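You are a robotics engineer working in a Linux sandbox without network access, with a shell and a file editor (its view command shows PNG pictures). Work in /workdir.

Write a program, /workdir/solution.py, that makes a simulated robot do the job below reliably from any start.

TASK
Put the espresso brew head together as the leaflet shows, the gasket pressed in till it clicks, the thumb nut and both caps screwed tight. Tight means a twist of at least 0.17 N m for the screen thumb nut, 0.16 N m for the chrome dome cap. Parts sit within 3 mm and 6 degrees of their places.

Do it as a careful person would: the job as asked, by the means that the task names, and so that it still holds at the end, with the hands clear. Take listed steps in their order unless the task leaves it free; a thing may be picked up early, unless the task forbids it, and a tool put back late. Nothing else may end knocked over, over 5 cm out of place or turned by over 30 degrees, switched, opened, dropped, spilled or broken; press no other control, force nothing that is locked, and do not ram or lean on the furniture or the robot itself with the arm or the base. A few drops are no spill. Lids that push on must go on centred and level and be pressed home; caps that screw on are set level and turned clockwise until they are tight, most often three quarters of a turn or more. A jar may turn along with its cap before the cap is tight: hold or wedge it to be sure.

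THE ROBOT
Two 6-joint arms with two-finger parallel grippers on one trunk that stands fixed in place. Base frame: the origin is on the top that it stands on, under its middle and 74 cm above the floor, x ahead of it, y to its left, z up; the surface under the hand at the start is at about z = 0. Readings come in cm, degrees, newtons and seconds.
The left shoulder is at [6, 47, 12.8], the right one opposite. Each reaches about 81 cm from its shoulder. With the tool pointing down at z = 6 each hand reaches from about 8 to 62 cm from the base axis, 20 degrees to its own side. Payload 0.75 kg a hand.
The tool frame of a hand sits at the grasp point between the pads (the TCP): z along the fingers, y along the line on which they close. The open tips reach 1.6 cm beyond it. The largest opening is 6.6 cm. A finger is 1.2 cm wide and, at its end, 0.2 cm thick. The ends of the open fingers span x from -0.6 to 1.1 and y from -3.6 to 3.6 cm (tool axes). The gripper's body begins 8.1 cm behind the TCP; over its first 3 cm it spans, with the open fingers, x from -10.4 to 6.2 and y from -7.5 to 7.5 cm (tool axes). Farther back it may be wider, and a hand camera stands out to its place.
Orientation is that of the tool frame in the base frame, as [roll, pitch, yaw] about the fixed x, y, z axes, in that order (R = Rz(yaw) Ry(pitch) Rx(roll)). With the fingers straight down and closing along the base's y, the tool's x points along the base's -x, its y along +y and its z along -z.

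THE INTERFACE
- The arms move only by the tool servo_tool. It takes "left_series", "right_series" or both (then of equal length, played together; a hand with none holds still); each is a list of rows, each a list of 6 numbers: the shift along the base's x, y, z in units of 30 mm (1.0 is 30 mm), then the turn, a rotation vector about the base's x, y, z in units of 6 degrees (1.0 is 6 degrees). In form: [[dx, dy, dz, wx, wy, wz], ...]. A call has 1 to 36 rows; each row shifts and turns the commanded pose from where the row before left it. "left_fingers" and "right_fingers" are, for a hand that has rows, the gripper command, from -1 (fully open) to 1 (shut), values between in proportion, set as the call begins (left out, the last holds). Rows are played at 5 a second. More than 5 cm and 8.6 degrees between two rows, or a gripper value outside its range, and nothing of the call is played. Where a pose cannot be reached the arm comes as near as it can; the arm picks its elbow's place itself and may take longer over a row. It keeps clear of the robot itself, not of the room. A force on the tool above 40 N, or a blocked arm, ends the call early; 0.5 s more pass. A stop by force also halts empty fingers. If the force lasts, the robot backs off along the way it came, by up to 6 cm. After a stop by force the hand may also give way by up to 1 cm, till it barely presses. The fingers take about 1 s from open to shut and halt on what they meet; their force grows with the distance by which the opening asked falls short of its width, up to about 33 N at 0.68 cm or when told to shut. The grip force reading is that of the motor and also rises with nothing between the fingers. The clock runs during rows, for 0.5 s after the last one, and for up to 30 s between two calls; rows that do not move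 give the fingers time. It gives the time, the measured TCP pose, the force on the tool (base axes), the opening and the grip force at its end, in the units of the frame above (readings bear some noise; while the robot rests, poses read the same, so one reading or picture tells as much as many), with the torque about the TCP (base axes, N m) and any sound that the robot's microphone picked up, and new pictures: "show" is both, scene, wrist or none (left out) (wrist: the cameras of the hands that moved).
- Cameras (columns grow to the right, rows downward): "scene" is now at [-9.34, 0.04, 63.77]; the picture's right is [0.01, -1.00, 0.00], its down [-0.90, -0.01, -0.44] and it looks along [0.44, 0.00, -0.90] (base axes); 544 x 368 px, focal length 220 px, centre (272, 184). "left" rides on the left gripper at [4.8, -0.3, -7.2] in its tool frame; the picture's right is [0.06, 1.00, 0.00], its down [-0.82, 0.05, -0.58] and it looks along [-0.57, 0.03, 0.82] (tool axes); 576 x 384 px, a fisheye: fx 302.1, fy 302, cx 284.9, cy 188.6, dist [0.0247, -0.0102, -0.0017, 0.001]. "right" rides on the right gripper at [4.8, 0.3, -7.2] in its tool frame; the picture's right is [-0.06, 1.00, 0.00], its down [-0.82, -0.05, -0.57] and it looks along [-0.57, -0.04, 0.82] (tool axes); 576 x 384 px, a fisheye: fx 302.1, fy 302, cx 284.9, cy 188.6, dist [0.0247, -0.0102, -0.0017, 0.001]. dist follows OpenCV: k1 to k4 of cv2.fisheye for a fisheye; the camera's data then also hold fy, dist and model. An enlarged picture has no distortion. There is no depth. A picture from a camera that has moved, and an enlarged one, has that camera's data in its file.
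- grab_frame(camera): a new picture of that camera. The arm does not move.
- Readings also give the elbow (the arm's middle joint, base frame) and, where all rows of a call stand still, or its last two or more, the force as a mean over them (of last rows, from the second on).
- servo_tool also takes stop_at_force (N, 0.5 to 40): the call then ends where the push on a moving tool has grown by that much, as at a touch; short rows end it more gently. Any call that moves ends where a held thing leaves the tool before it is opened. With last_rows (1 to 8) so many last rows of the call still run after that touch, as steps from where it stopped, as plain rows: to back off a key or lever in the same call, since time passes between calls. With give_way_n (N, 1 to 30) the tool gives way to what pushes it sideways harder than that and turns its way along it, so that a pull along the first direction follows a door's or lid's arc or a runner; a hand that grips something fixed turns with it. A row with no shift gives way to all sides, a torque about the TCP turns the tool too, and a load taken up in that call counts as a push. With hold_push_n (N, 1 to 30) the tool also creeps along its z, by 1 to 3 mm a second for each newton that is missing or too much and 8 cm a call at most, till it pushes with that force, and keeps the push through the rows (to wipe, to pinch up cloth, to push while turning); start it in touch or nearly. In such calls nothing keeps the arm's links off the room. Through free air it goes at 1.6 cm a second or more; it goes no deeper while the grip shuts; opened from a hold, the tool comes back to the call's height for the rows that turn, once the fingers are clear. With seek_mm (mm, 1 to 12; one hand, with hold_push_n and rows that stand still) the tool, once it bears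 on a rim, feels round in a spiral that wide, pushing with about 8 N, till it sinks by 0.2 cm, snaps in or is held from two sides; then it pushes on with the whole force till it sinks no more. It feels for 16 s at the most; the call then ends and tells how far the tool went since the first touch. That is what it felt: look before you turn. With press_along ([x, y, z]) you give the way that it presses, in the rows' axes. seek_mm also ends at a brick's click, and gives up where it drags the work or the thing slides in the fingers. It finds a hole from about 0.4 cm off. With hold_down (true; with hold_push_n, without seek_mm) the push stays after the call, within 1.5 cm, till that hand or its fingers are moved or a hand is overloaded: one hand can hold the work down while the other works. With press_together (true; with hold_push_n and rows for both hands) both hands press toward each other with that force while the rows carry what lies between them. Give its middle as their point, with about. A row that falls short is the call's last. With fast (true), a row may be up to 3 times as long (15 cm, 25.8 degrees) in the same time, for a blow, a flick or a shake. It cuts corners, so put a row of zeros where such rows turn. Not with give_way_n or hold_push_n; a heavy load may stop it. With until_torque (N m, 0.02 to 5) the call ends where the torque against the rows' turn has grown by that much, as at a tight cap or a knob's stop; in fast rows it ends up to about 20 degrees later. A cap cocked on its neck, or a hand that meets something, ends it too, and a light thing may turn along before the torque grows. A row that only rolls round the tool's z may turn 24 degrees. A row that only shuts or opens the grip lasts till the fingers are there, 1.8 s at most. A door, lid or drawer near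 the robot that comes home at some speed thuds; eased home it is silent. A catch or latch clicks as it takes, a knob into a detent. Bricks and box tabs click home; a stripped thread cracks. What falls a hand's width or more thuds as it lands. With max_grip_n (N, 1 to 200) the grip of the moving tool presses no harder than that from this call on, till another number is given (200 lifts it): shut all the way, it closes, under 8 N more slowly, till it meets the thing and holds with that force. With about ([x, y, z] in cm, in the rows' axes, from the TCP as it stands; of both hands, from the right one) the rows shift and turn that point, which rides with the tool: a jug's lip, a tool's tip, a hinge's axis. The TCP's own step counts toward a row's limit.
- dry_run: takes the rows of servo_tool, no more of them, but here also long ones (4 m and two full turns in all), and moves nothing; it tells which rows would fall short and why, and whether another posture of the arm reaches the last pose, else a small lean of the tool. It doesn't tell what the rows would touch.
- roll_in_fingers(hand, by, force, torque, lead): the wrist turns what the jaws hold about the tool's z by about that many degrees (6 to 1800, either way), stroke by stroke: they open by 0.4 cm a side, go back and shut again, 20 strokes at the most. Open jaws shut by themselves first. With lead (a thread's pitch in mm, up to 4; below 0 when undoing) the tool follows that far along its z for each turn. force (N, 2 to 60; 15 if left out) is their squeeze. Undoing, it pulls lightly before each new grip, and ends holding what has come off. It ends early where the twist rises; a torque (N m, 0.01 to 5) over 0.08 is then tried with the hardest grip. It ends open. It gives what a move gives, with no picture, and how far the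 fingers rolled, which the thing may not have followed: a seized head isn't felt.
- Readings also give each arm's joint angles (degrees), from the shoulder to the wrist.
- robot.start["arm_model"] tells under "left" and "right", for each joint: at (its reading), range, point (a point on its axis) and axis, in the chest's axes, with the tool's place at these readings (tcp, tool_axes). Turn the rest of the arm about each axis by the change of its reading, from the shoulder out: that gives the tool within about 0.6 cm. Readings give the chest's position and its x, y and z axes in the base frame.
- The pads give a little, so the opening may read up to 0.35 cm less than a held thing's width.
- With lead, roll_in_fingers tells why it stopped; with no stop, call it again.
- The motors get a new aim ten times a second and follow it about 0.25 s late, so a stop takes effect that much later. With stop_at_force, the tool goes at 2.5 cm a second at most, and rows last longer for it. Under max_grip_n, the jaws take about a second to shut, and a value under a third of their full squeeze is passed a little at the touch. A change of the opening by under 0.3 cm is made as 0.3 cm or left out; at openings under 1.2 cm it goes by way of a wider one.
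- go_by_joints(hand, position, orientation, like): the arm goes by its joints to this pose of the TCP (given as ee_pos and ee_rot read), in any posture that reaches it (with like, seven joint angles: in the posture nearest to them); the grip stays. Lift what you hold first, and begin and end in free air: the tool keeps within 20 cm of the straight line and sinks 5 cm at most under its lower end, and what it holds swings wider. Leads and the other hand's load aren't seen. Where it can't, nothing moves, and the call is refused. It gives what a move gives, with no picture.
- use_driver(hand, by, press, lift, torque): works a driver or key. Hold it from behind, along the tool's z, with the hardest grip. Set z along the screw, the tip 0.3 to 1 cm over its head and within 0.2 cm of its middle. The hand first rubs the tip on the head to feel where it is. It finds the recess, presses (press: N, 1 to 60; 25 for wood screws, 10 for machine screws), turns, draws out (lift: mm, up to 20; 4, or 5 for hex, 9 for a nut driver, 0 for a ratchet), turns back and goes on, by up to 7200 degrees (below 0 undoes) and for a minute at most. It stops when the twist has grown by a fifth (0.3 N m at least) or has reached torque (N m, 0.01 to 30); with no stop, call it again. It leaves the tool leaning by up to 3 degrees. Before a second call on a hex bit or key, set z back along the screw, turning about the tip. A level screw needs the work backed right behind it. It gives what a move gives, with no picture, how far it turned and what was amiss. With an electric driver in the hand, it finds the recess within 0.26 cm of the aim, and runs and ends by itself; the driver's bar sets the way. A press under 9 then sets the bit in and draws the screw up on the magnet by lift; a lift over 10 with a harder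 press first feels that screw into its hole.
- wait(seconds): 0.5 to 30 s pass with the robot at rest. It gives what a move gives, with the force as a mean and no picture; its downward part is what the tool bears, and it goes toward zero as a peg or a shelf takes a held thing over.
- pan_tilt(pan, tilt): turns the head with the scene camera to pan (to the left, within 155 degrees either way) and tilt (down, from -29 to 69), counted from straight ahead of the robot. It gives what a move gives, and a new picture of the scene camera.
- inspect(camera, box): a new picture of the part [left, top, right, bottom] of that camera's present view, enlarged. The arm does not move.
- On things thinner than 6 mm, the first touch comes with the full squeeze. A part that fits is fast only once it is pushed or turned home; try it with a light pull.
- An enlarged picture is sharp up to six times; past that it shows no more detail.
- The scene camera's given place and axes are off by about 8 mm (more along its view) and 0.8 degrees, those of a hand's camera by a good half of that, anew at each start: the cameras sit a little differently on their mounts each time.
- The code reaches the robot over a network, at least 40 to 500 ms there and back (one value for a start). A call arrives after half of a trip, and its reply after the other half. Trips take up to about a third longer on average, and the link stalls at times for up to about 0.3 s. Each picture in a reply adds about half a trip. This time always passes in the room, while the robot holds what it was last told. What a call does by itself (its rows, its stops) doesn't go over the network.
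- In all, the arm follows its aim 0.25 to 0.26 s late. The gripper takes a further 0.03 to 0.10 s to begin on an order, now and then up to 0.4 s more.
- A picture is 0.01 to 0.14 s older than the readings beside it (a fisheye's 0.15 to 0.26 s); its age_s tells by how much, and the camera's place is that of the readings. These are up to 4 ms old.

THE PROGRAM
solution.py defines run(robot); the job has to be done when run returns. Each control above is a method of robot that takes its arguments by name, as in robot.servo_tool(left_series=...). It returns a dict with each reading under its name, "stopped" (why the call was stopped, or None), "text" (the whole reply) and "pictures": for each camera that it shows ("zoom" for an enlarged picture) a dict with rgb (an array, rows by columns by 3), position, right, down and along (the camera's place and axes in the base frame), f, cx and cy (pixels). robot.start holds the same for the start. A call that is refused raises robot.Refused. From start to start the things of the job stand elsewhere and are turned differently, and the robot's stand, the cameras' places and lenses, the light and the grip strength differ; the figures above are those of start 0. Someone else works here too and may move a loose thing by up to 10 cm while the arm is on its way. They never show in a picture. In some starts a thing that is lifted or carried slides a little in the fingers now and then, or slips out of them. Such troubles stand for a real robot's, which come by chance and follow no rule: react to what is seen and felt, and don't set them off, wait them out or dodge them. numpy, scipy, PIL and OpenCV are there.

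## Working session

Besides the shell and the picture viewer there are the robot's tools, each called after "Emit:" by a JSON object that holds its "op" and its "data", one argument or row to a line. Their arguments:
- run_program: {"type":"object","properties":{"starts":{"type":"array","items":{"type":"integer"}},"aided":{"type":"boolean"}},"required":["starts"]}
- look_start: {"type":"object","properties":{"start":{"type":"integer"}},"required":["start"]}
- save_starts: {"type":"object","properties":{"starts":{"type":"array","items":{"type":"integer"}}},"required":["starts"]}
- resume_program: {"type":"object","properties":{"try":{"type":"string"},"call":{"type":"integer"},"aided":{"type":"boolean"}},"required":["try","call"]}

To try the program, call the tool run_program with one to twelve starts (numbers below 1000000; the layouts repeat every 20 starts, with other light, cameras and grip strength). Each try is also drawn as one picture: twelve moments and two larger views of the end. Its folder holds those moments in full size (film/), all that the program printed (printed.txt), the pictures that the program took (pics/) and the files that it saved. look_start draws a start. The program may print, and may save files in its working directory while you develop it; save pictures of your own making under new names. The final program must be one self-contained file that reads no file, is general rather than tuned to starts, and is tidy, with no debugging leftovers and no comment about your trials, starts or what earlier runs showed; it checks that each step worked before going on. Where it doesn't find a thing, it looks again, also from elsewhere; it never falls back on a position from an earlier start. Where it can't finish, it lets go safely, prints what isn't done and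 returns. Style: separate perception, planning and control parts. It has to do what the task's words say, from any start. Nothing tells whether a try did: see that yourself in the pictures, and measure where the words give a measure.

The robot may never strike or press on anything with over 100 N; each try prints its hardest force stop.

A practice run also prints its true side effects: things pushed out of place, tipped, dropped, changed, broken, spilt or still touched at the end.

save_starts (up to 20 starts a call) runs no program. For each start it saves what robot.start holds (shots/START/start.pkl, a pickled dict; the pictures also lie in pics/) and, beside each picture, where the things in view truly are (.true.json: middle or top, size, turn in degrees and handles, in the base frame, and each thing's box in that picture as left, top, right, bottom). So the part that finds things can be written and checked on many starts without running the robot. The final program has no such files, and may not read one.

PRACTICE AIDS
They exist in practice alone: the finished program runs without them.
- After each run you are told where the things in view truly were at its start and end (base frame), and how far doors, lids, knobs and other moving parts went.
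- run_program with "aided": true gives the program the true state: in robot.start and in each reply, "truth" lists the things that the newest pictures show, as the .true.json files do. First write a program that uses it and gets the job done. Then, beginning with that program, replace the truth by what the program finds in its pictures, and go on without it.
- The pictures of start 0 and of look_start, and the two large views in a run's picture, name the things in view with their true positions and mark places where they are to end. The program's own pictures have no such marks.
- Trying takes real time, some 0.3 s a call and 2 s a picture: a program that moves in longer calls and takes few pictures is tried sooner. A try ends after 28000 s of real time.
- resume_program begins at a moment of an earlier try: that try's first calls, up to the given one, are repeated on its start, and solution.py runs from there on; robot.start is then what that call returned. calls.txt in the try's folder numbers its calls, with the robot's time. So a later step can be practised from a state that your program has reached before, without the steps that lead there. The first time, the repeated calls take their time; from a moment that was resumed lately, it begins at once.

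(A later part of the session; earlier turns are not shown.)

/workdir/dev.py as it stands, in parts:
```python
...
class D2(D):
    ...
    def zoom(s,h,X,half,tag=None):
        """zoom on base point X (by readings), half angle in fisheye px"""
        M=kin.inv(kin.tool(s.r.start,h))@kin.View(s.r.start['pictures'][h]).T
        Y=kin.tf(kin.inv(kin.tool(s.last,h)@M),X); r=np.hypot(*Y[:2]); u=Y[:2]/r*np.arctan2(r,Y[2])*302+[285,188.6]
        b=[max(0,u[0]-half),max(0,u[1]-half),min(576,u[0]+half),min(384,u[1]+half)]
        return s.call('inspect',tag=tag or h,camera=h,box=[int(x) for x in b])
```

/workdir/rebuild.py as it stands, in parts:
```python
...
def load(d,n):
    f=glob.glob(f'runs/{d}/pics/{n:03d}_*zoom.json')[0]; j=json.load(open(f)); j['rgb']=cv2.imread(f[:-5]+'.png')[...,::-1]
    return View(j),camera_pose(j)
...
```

Emit:
{"op": "run_program", "data": {
  "starts": [197,198,199,200,201,202,203,204,205,206,207,208]
}}

```text
start 197: the program ran to its end; ended at 1125 s after 639 calls; force stops 0; side effects: none; picture: runs/088_start197/film.png
truly, at the start (base frame, cm): brew head body middle [25.6, 3.2, 4.1], turned -29.0 degrees; brass diffuser middle [7.0, 17.6, 0.8], turned -66.0 degrees; shower screen middle [29.0, 20.6, 0.6], turned 105.0 degrees; brass valve pin middle [26.4, -15.6, 2.0], turned 80.0 degrees; valve spring middle [31.8, -22.8, 1.2], turned -41.0 degrees; blue jet filter middle [19.1, -44.9, 2.0], turned -31.0 degrees; group gasket middle [46.4, 32.9, 0.8], turned -62.0 degrees; screen thumb nut middle [9.5, 27.4, 0.7], turned 6.0 degrees; chrome dome cap middle [43.1, -27.4, 1.7], turned -158.0 degrees; chrome dome cap middle [36.2, -18.0, 1.7], turned -14.0 degrees; leaflet middle [56.9, 2.2, 13.3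], turned -102.0 degrees
truly, at the end (base frame, cm): brew head body middle [25.5, 3.0, 4.1], turned -30.0 degrees; brass diffuser middle [20.8, 5.8, 6.0], turned -49.0 degrees; shower screen middle [20.7, 5.8, 6.4], turned 82.0 degrees; brass valve pin middle [27.4, 1.9, 7.0], turned 89.0 degrees; valve spring middle [27.4, 1.9, 7.8], turned -47.0 degrees; group gasket middle [20.8, 5.8, 6.0], turned 32.0 degrees; screen thumb nut middle [20.8, 5.8, 7.7], turned -2.0 degrees; chrome dome cap middle [27.4, 1.9, 8.3], turned -48.0 degrees; chrome dome cap middle [32.4, -1.0, 8.3], turned -145.0 degrees
The brew head is put together.

start 198: the program ran to its end; ended at 1585 s after 885 calls; force stops 0; side effects: none; picture: runs/088_start198/film.png
truly, at the start (base frame, cm): brew head body middle [36.2, 7.8, 4.1], turned 118.0 degrees; brass diffuser middle [9.8, 29.4, 0.8], turned -13.0 degrees; shower screen middle [17.9, 36.6, 0.6], turned 64.0 degrees; brass valve pin middle [45.3, -19.6, 2.0], turned 152.0 degrees; valve spring middle [20.4, -34.3, 1.2], turned -55.0 degrees; blue jet filter middle [43.5, -14.8, 2.0], turned -159.0 degrees; group gasket middle [20.5, 26.6, 0.8], turned -109.0 degrees; screen thumb nut middle [41.0, 31.1, 0.7], turned -8.0 degrees; chrome dome cap middle [37.6, -20.3, 1.7], turned 168.0 degrees; chrome dome cap middle [14.4, -17.4, 1.7], turned -142.0 degrees; leaflet middle [67.6, 7.4, 13.3], turned -90.0 degrees
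truly, at the end (base frame, cm): brew head body middle [36.0, 7.8, 4.1], turned 117.0 degrees; shower screen middle [38.5, 2.9, 6.4], turned 51.0 degrees; brass valve pin middle [35.0, 9.8, 7.0], turned -148.0 degrees; blue jet filter middle [32.4, 15.0, 7.0], turned -94.0 degrees; group gasket middle [38.5, 2.9, 6.0], turned -109.0 degrees; screen thumb nut middle [38.5, 2.9, 7.7], turned -55.0 degrees; chrome dome cap middle [35.0, 9.8, 8.3], turned -128.0 degrees; chrome dome cap middle [32.4, 15.0, 8.3], turned -34.0 degrees
Setback: the brass diffuser is not where it was seen.
Setback: the brass diffuser has gone astray.
The brew head is put together.

start 199: the program ran to its end; ended at 1607 s after 911 calls; force stops 0; side effects: none; picture: runs/088_start199/film.png
truly, at the start (base frame, cm): brew head body middle [28.3, 3.0, 4.1], turned 109.0 degrees; brass diffuser middle [31.4, 25.2, 0.8], turned 50.0 degrees; shower screen middle [40.8, 36.8, 0.6], turned -113.0 degrees; brass valve pin middle [40.7, -22.8, 2.0], turned -177.0 degrees; valve spring middle [10.5, -12.7, 1.2], turned 30.0 degrees; blue jet filter middle [54.9, -10.2, 2.0], turned 174.0 degrees; group gasket middle [47.6, 15.1, 0.8], turned -87.0 degrees; screen thumb nut middle [25.8, 35.8, 0.7], turned 152.0 degrees; chrome dome cap middle [47.4, -37.2, 1.7], turned -95.0 degrees; chrome dome cap middle [40.5, -38.3, 1.7], turned 50.0 degrees; leaflet middle [70.7, 8.6, 13.3], turned -93.0 degrees
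truly, at the end (base frame, cm): brew head body middle [28.2, 3.0, 4.1], turned 109.0 degrees; brass diffuser middle [30.0, -2.2, 6.0], turned 27.0 degrees; shower screen middle [29.9, -2.2, 6.4], turned -166.0 degrees; brass valve pin middle [27.5, 5.1, 7.0], turned -161.0 degrees; group gasket middle [30.0, -2.2, 6.0], turned -83.0 degrees; screen thumb nut middle [30.0, -2.2, 7.7], turned 144.0 degrees; chrome dome cap middle [25.7, 10.6, 8.3], turned -19.0 degrees; chrome dome cap middle [27.5, 5.1, 8.3], turned 109.0 degrees
Setback: the valve pin has gone astray.
The brew head is put together.

start 200: the program ran to its end; ended at 2134 s after 1082 calls; force stops 0; side effects: none; picture: runs/088_start200/film.png
truly, at the start (base frame, cm): brew head body middle [20.9, 5.8, 4.1], turned -103.0 degrees; brass diffuser middle [26.0, 27.3, 0.8], turned -55.0 degrees; shower screen middle [1.2, 27.9, 0.6], turned -77.0 degrees; brass valve pin middle [32.6, -4.3, 2.0], turned 72.0 degrees; valve spring middle [36.5, -27.5, 1.2], turned 90.0 degrees; blue jet filter middle [23.2, -25.7, 2.0], turned 155.0 degrees; group gasket middle [35.5, 37.5, 0.8], turned -24.0 degrees; screen thumb nut middle [7.7, 6.9, 0.7], turned 90.0 degrees; chrome dome cap middle [30.9, -24.3, 1.7], turned -39.0 degrees; chrome dome cap middle [11.4, -16.0, 1.7], turned 17.0 degrees; leaflet middle [51.6, 5.0, 13.3], turned -101.0 degrees
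truly, at the end (base frame, cm): brew head body middle [20.9, 5.8, 4.1], turned -103.0 degrees; brass diffuser middle [22.1, 11.2, 6.0], turned -67.0 degrees; shower screen middle [22.1, 11.2, 6.4], turned -40.0 degrees; brass valve pin middle [20.4, 3.7, 7.0], turned 14.0 degrees; valve spring middle [20.4, 3.6, 7.8], turned 133.0 degrees; blue jet filter middle [19.1, -2.0, 7.0], turned 176.0 degrees; group gasket middle [22.1, 11.2, 6.0], turned 93.0 degrees; screen thumb nut middle [22.1, 11.2, 7.7], turned 16.0 degrees; chrome dome cap middle [19.1, -2.0, 8.3], turned -66.0 degrees; chrome dome cap middle [20.4, 3.7, 8.3], turned -161.0 degrees
Setback: the brass diffuser has gone astray.
Setback: the thumb nut has gone astray.
Setback: the dome cap is not where it was seen.
Setback: the dome cap has gone astray.
Setback: the dome cap has gone astray.
The brew head is put together.

start 201: the program ran to its end; ended at 1156 s after 641 calls; force stops 0; side effects: none; picture: runs/088_start201/film.png
truly, at the start (base frame, cm): brew head body middle [28.9, -9.1, 4.1], turned -23.0 degrees; brass diffuser middle [12.6, 12.3, 0.8], turned 28.0 degrees; shower screen middle [43.8, 7.7, 0.6], turned 149.0 degrees; brass valve pin middle [10.8, -33.9, 2.0], turned 17.0 degrees; valve spring middle [42.9, -23.8, 1.2], turned 167.0 degrees; blue jet filter middle [6.4, -11.6, 2.0], turned -175.0 degrees; group gasket middle [28.5, 30.6, 0.8], turned 39.0 degrees; screen thumb nut middle [29.9, 17.2, 0.7], turned -101.0 degrees; chrome dome cap middle [16.7, -25.2, 1.7], turned 174.0 degrees; chrome dome cap middle [27.9, -24.3, 1.7], turned -143.0 degrees; leaflet middle [59.9, -18.3, 13.3], turned -95.0 degrees
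truly, at the end (base frame, cm): brew head body middle [28.8, -9.2, 4.1], turned -23.0 degrees; brass diffuser middle [23.8, -7.1, 6.0], turned 10.0 degrees; shower screen middle [23.8, -7.1, 6.4], turned 140.0 degrees; valve spring middle [30.9, -10.1, 7.8], turned 87.0 degrees; group gasket middle [23.8, -7.0, 6.0], turned 81.0 degrees; screen thumb nut middle [23.8, -7.0, 7.7], turned -123.0 degrees; chrome dome cap middle [30.9, -10.1, 8.3], turned -105.0 degrees; chrome dome cap middle [36.2, -12.3, 8.3], turned -3.0 degrees
The brew head is put together.

start 202: the program ran to its end; ended at 1352 s after 795 calls; force stops 0; side effects: none; picture: runs/088_start202/film.png
truly, at the start (base frame, cm): brew head body middle [29.2, -5.3, 4.1], turned -132.0 degrees; brass diffuser middle [9.8, 10.2, 0.8], turned 113.0 degrees; shower screen middle [27.1, 21.5, 0.6], turned -47.0 degrees; brass valve pin middle [20.7, -41.0, 2.0], turned -132.0 degrees; valve spring middle [13.1, -25.6, 1.2], turned -179.0 degrees; blue jet filter middle [13.4, -18.4, 2.0], turned 157.0 degrees; group gasket middle [34.4, 32.2, 0.8], turned 67.0 degrees; screen thumb nut middle [15.4, 21.2, 0.7], turned 10.0 degrees; chrome dome cap middle [30.0, -26.9, 1.7], turned 52.0 degrees; chrome dome cap middle [8.1, -31.3, 1.7], turned 15.0 degrees; leaflet middle [59.0, -5.9, 13.3], turned -97.0 degrees
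truly, at the end (base frame, cm): brew head body middle [29.1, -5.1, 4.1], turned -131.0 degrees; brass diffuser middle [32.7, -0.9, 6.0], turned 87.0 degrees; shower screen middle [32.7, -0.9, 6.4], turned -58.0 degrees; blue jet filter middle [23.9, -11.2, 7.0], turned 115.0 degrees; group gasket middle [32.7, -0.9, 6.0], turned 75.0 degrees; screen thumb nut middle [32.7, -0.9, 7.7], turned 32.0 degrees; chrome dome cap middle [27.7, -6.7, 8.3], turned 47.0 degrees; chrome dome cap middle [23.9, -11.2, 8.3], turned -35.0 degrees
Setback: the valve spring has gone astray.
The brew head is put together.

start 203: the program ran to its end; ended at 1176 s after 681 calls; force stops 0; side effects: none; picture: runs/088_start203/film.png
truly, at the start (base frame, cm): brew head body middle [23.5, -1.2, 4.1], turned 24.0 degrees; brass diffuser middle [44.9, 22.2, 0.8], turned -90.0 degrees; shower screen middle [23.0, 29.9, 0.6], turned -40.0 degrees; brass valve pin middle [47.9, -28.8, 2.0], turned -157.0 degrees; valve spring middle [41.2, -19.4, 1.2], turned -130.0 degrees; blue jet filter middle [47.6, -10.7, 2.0], turned -165.0 degrees; group gasket middle [35.8, 28.6, 0.8], turned -96.0 degrees; screen thumb nut middle [37.1, 17.3, 0.7], turned 180.0 degrees; chrome dome cap middle [30.1, -39.8, 1.7], turned -47.0 degrees; chrome dome cap middle [19.7, -21.8, 1.7], turned 76.0 degrees; leaflet middle [63.3, -9.9, 13.3], turned -91.0 degrees
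truly, at the end (base frame, cm): brew head body middle [22.9, -0.5, 4.1], turned 19.0 degrees; brass diffuser middle [17.8, -2.3, 6.0], turned -146.0 degrees; shower screen middle [17.8, -2.3, 6.4], turned -77.0 degrees; valve spring middle [25.0, 0.2, 7.8], turned -104.0 degrees; group gasket middle [17.7, -2.3, 6.0], turned -147.0 degrees; screen thumb nut middle [17.7, -2.3, 7.7], turned 141.0 degrees; chrome dome cap middle [30.5, 2.1, 8.3], turned 5.0 degrees; chrome dome cap middle [25.0, 0.2, 8.3], turned 67.0 degrees
Setback: the brass diffuser has gone astray.
Setback: the dome cap is not where it was seen.
The brew head is put together.

start 204: the program ran to its end; ended at 1254 s after 629 calls; force stops 0; side effects: none; picture: runs/088_start204/film.png
truly, at the start (base frame, cm): brew head body middle [28.8, -11.0, 4.1], turned -90.0 degrees; brass diffuser middle [38.2, 23.6, 0.8], turned -8.0 degrees; shower screen middle [22.6, 23.8, 0.6], turned -63.0 degrees; brass valve pin middle [48.0, -33.7, 2.0], turned 158.0 degrees; valve spring middle [41.9, -30.5, 1.2], turned 25.0 degrees; blue jet filter middle [12.0, -26.3, 2.0], turned 121.0 degrees; group gasket middle [27.3, 11.8, 0.8], turned 114.0 degrees; screen thumb nut middle [10.8, -0.5, 0.7], turned -118.0 degrees; chrome dome cap middle [40.7, -9.0, 1.7], turned 116.0 degrees; chrome dome cap middle [35.8, -40.5, 1.7], turned -115.0 degrees; leaflet middle [58.9, -4.5, 13.3], turned -103.0 degrees
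truly, at the end (base frame, cm): brew head body middle [28.7, -11.1, 4.1], turned -89.0 degrees; brass diffuser middle [28.6, -5.6, 6.0], turned -8.0 degrees; shower screen middle [28.6, -5.6, 6.4], turned -60.0 degrees; valve spring middle [28.7, -13.2, 7.8], turned 90.0 degrees; group gasket middle [28.6, -5.6, 6.0], turned 168.0 degrees; screen thumb nut middle [28.6, -5.6, 7.7], turned 144.0 degrees; chrome dome cap middle [28.8, -19.1, 8.3], turned 40.0 degrees; chrome dome cap middle [28.7, -13.3, 8.3], turned -67.0 degrees
The brew head is put together.

start 205: the program ran to its end; ended at 1748 s after 931 calls; force stops 0; side effects: none; picture: runs/088_start205/film.png
truly, at the start (base frame, cm): brew head body middle [42.4, 0.9, 4.1], turned -91.0 degrees; brass diffuser middle [38.2, 29.3, 0.8], turned 82.0 degrees; shower screen middle [20.1, 35.2, 0.6], turned -149.0 degrees; brass valve pin middle [39.0, -36.6, 2.0], turned 63.0 degrees; valve spring middle [12.5, -35.9, 1.2], turned -20.0 degrees; blue jet filter middle [22.4, -16.1, 2.0], turned -85.0 degrees; group gasket middle [23.8, 21.1, 0.8], turned 71.0 degrees; screen thumb nut middle [59.9, 15.8, 0.7], turned -101.0 degrees; chrome dome cap middle [26.7, -10.2, 1.7], turned 116.0 degrees; chrome dome cap middle [44.1, -17.4, 1.7], turned 5.0 degrees; leaflet middle [66.4, -12.3, 13.3], turned -75.0 degrees
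truly, at the end (base frame, cm): brew head body middle [42.1, 0.8, 4.1], turned -90.0 degrees; brass diffuser middle [42.1, 6.3, 6.0], turned 62.0 degrees; shower screen middle [42.1, 6.2, 6.4], turned -144.0 degrees; brass valve pin middle [42.1, -1.4, 7.0], turned 96.0 degrees; blue jet filter middle [42.0, -7.2, 7.0], turned -99.0 degrees; group gasket middle [42.1, 6.3, 6.0], turned 111.0 degrees; screen thumb nut middle [42.1, 6.3, 7.7], turned 172.0 degrees; chrome dome cap middle [42.1, -1.4, 8.3], turned 106.0 degrees; chrome dome cap middle [42.0, -7.2, 8.3], turned 142.0 degrees
Setback: the thumb nut has gone astray.
Setback: the dome cap is not where it was seen.
The brew head is put together.

start 206: the program ran to its end; ended at 1279 s after 783 calls; force stops 0; side effects: none; picture: runs/088_start206/film.png
truly, at the start (base frame, cm): brew head body middle [31.7, -7.0, 4.1], turned -163.0 degrees; brass diffuser middle [15.1, 15.0, 0.8], turned 171.0 degrees; shower screen middle [42.8, 29.3, 0.6], turned 96.0 degrees; brass valve pin middle [17.8, -40.6, 2.0], turned -107.0 degrees; valve spring middle [13.8, -25.6, 1.2], turned 176.0 degrees; blue jet filter middle [23.2, -41.3, 2.0], turned -85.0 degrees; group gasket middle [29.2, 9.6, 0.8], turned -57.0 degrees; screen thumb nut middle [32.3, 21.7, 0.7], turned 98.0 degrees; chrome dome cap middle [37.8, -32.9, 1.7], turned 132.0 degrees; chrome dome cap middle [10.0, -2.4, 1.7], turned -20.0 degrees; leaflet middle [58.7, -11.2, 13.3], turned -87.0 degrees
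truly, at the end (base frame, cm): brew head body middle [31.6, -7.8, 4.1], turned -167.0 degrees; brass diffuser middle [37.0, -6.6, 6.0], turned 101.0 degrees; shower screen middle [36.9, -6.6, 6.4], turned -35.0 degrees; valve spring middle [29.5, -8.4, 7.8], turned 166.0 degrees; blue jet filter middle [23.8, -9.7, 7.0], turned -40.0 degrees; group gasket middle [37.0, -6.6, 6.0], turned -179.0 degrees; screen thumb nut middle [37.0, -6.6, 7.7], turned -2.0 degrees; chrome dome cap middle [29.5, -8.3, 8.3], turned 165.0 degrees; chrome dome cap middle [23.8, -9.6, 8.3], turned -39.0 degrees
The brew head is put together.

start 207: the program ran to its end; ended at 1549 s after 787 calls; force stops 0; side effects: none; picture: runs/088_start207/film.png
truly, at the start (base frame, cm): brew head body middle [33.6, -6.9, 4.1], turned 96.0 degrees; brass diffuser middle [15.1, 22.7, 0.8], turned 6.0 degrees; shower screen middle [36.0, 42.9, 0.6], turned 163.0 degrees; brass valve pin middle [15.1, -20.5, 2.0], turned -22.0 degrees; valve spring middle [32.1, -23.3, 1.2], turned -82.0 degrees; blue jet filter middle [16.9, -9.3, 2.0], turned -18.0 degrees; group gasket middle [33.7, 34.6, 0.8], turned -45.0 degrees; screen thumb nut middle [28.8, 20.5, 0.7], turned 131.0 degrees; chrome dome cap middle [15.9, -32.4, 1.7], turned -94.0 degrees; chrome dome cap middle [17.8, 3.4, 1.7], turned -34.0 degrees; leaflet middle [60.5, 10.3, 13.3], turned -90.0 degrees
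truly, at the end (base frame, cm): brew head body middle [33.5, -6.9, 4.1], turned 96.0 degrees; brass diffuser middle [34.0, -12.4, 6.0], turned -33.0 degrees; shower screen middle [34.1, -12.4, 6.4], turned 62.0 degrees; brass valve pin middle [33.3, -4.8, 7.0], turned -37.0 degrees; valve spring middle [33.3, -4.8, 7.8], turned -61.0 degrees; blue jet filter middle [32.7, 1.1, 7.0], turned 61.0 degrees; group gasket middle [34.1, -12.4, 6.0], turned 116.0 degrees; screen thumb nut middle [34.1, -12.4, 7.7], turned 103.0 degrees; chrome dome cap middle [32.7, 1.0, 8.3], turned -104.0 degrees; chrome dome cap middle [33.3, -4.7, 8.3], turned -50.0 degrees
Setback: the valve spring is not where it was seen.
The brew head is put together.

start 208: the program ran to its end; ended at 1242 s after 681 calls; force stops 0; side effects: none; picture: runs/088_start208/film.png
truly, at the start (base frame, cm): brew head body middle [36.7, -13.2, 4.1], turned 86.0 degrees; brass diffuser middle [20.0, 9.8, 0.8], turned 34.0 degrees; shower screen middle [41.8, 25.0, 0.6], turned 131.0 degrees; brass valve pin middle [27.2, -40.8, 2.0], turned -176.0 degrees; valve spring middle [19.1, -12.2, 1.2], turned -105.0 degrees; blue jet filter middle [27.7, -29.2, 2.0], turned 49.0 degrees; group gasket middle [35.0, 11.0, 0.8], turned 164.0 degrees; screen thumb nut middle [10.2, 10.7, 0.7], turned 29.0 degrees; chrome dome cap middle [21.7, -5.4, 1.7], turned -129.0 degrees; chrome dome cap middle [28.8, -46.5, 1.7], turned 1.0 degrees; leaflet middle [57.6, -15.6, 13.3], turned -85.0 degrees
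truly, at the end (base frame, cm): brew head body middle [36.7, -13.2, 4.1], turned 86.0 degrees; brass diffuser middle [36.3, -18.7, 6.0], turned 151.0 degrees; shower screen middle [36.3, -18.7, 6.4], turned -162.0 degrees; valve spring middle [36.8, -10.9, 7.8], turned -127.0 degrees; blue jet filter middle [37.2, -5.3, 7.0], turned 92.0 degrees; group gasket middle [36.3, -18.7, 6.0], turned -96.0 degrees; screen thumb nut middle [36.3, -18.7, 7.7], turned -59.0 degrees; chrome dome cap middle [37.2, -5.2, 8.3], turned -108.0 degrees; chrome dome cap middle [36.8, -11.0, 8.3], turned 55.0 degrees
The brew head is put together.
```

```bash
cd /workdir && python3 seat.py 088_start197,25.6,3.1,-29 088_start198,36.1,7.8,118 088_start199,28.3,3.0,109 088_start200,20.9,5.8,-103 088_start201,28.9,-9.1,-23 088_start202,29.2,-5.2,-131 088_start203,23.3,-1.0,22 088_start204,28.8,-11,-90 088_start205,42.2,0.8,-91 088_start206,31.7,-7.3,-165 088_start208,36.7,-13.2,86 && cp /tmp/m.png /tmp/m1.png && python3 - <<'E'
import glob,json,cv2,numpy as np
cols=[]
for d in ['086_start177','086_start180','086_start181','088_start198','088_start199','088_start200','088_start202','088_start203','088_start205']:
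    fs=sorted(glob.glob(f'runs/{d}/pics/*zoom.json'),key=lambda f:int(f.split('/')[-1].split('_')[0]))
    J=[json.load(open(f)) for f in fs]
    high=[k>=16 and j['f']<620 and j['position'][2]>27 for k,j in enumerate(J)]
    for k in range(17,len(J)-4):
        if high[k] and not high[k-1]:
            e=k
            while high[e]: e+=1
            if J[e]['f']<620: continue      # a search for a standing part
            ims=[]
            for f in (fs[k-1],fs[e]):
                im=cv2.resize(cv2.imread(f[:-5]+'.png'),(120,120),interpolation=cv2.INTER_AREA)
                cv2.putText(im,d[-3:]+':'+f.split('/')[-1].split('_')[0],(3,12),0,0.4,(0,255,255),1); ims.append(im)
            cols.append(np.vstack(ims))
while len(cols)%12: cols.append(np.zeros_like(cols[0]))
cv2.imwrite('/tmp/m2.png',np.vstack([np.hstack(cols[i:i+12]) for i in range(0,len(cols),12)]))
E
grep -l "gone astray" runs/08[678]_start*/printed.txt | wc -l; cat runs/08[678]_start*/printed.txt | grep -c "gone astray"; grep -l "not where" runs/08[678]_start*/printed.txt | wc -l; cat runs/08[678]_start*/printed.txt | sort | uniq -c; cmp solution.py runs/088_start208/solution.py && echo unchanged; grep -n -i "open(\|truth\|trial\|pickle\|import os" solution.py
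```

```text
10
15
12
      1 Setback: it would not go in.
      3 Setback: the brass diffuser has gone astray.
      3 Setback: the brass diffuser is not where it was seen.
      3 Setback: the dome cap has gone astray.
      3 Setback: the dome cap is not where it was seen.
      1 Setback: the group gasket is not where it was seen.
      1 Setback: the shower screen has gone astray.
      3 Setback: the thumb nut has gone astray.
      2 Setback: the thumb nut is not where it was seen.
      4 Setback: the valve pin has gone astray.
      1 Setback: the valve spring has gone astray.
      3 Setback: the valve spring is not where it was seen.
     36 The brew head is put together.
unchanged
```

View /tmp/m1.png

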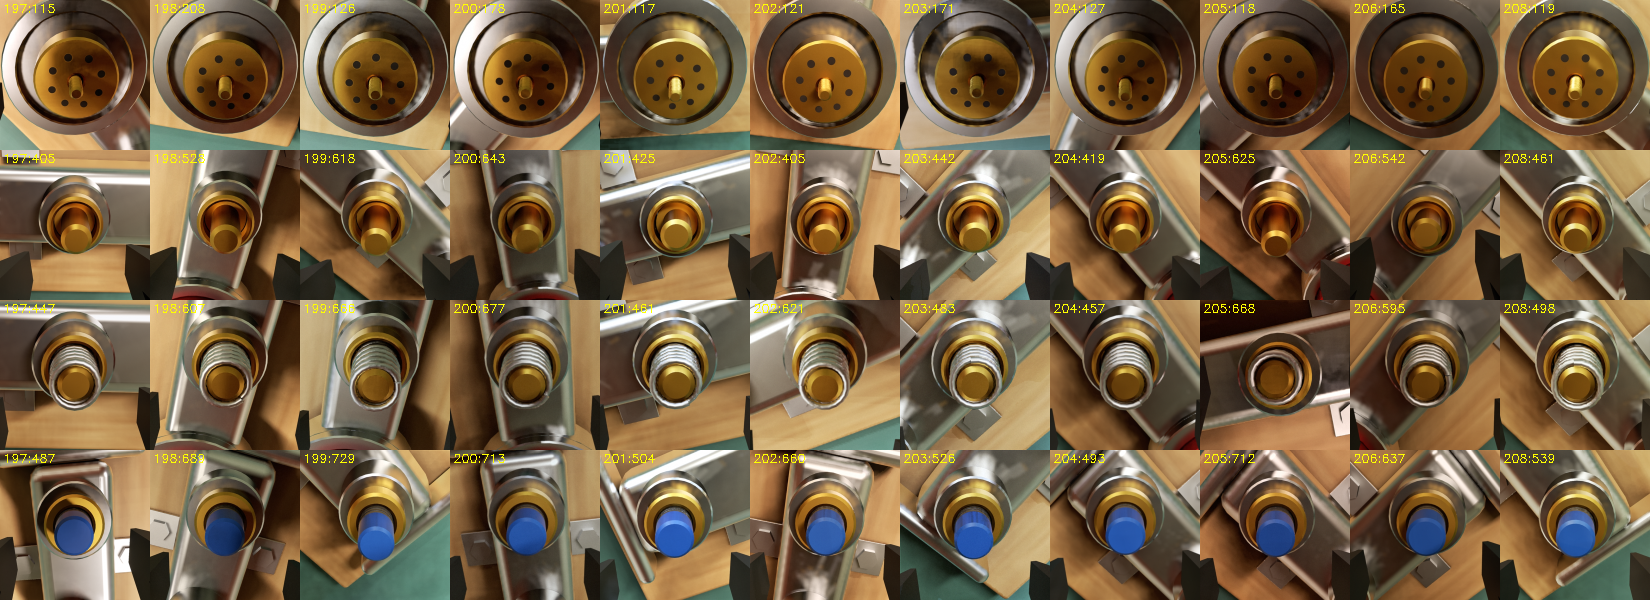

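View /tmp/m2.png

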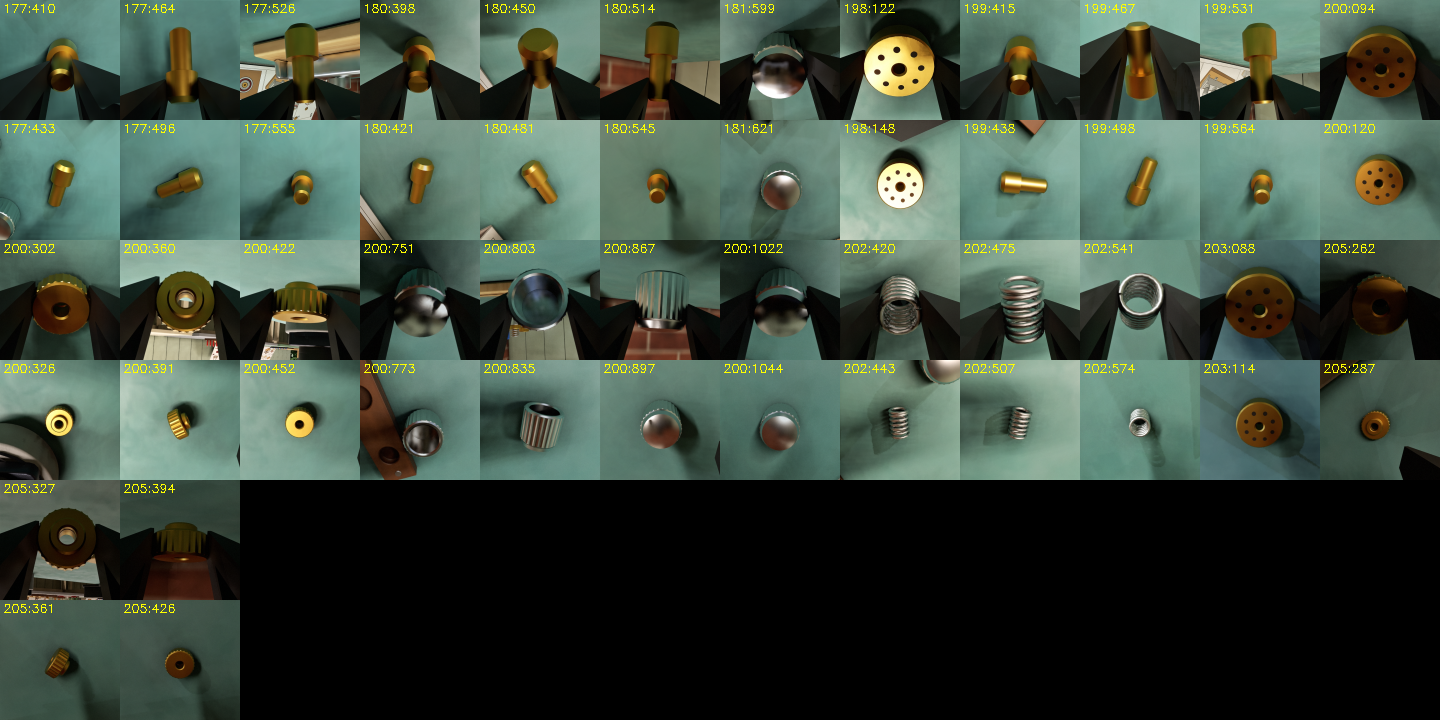

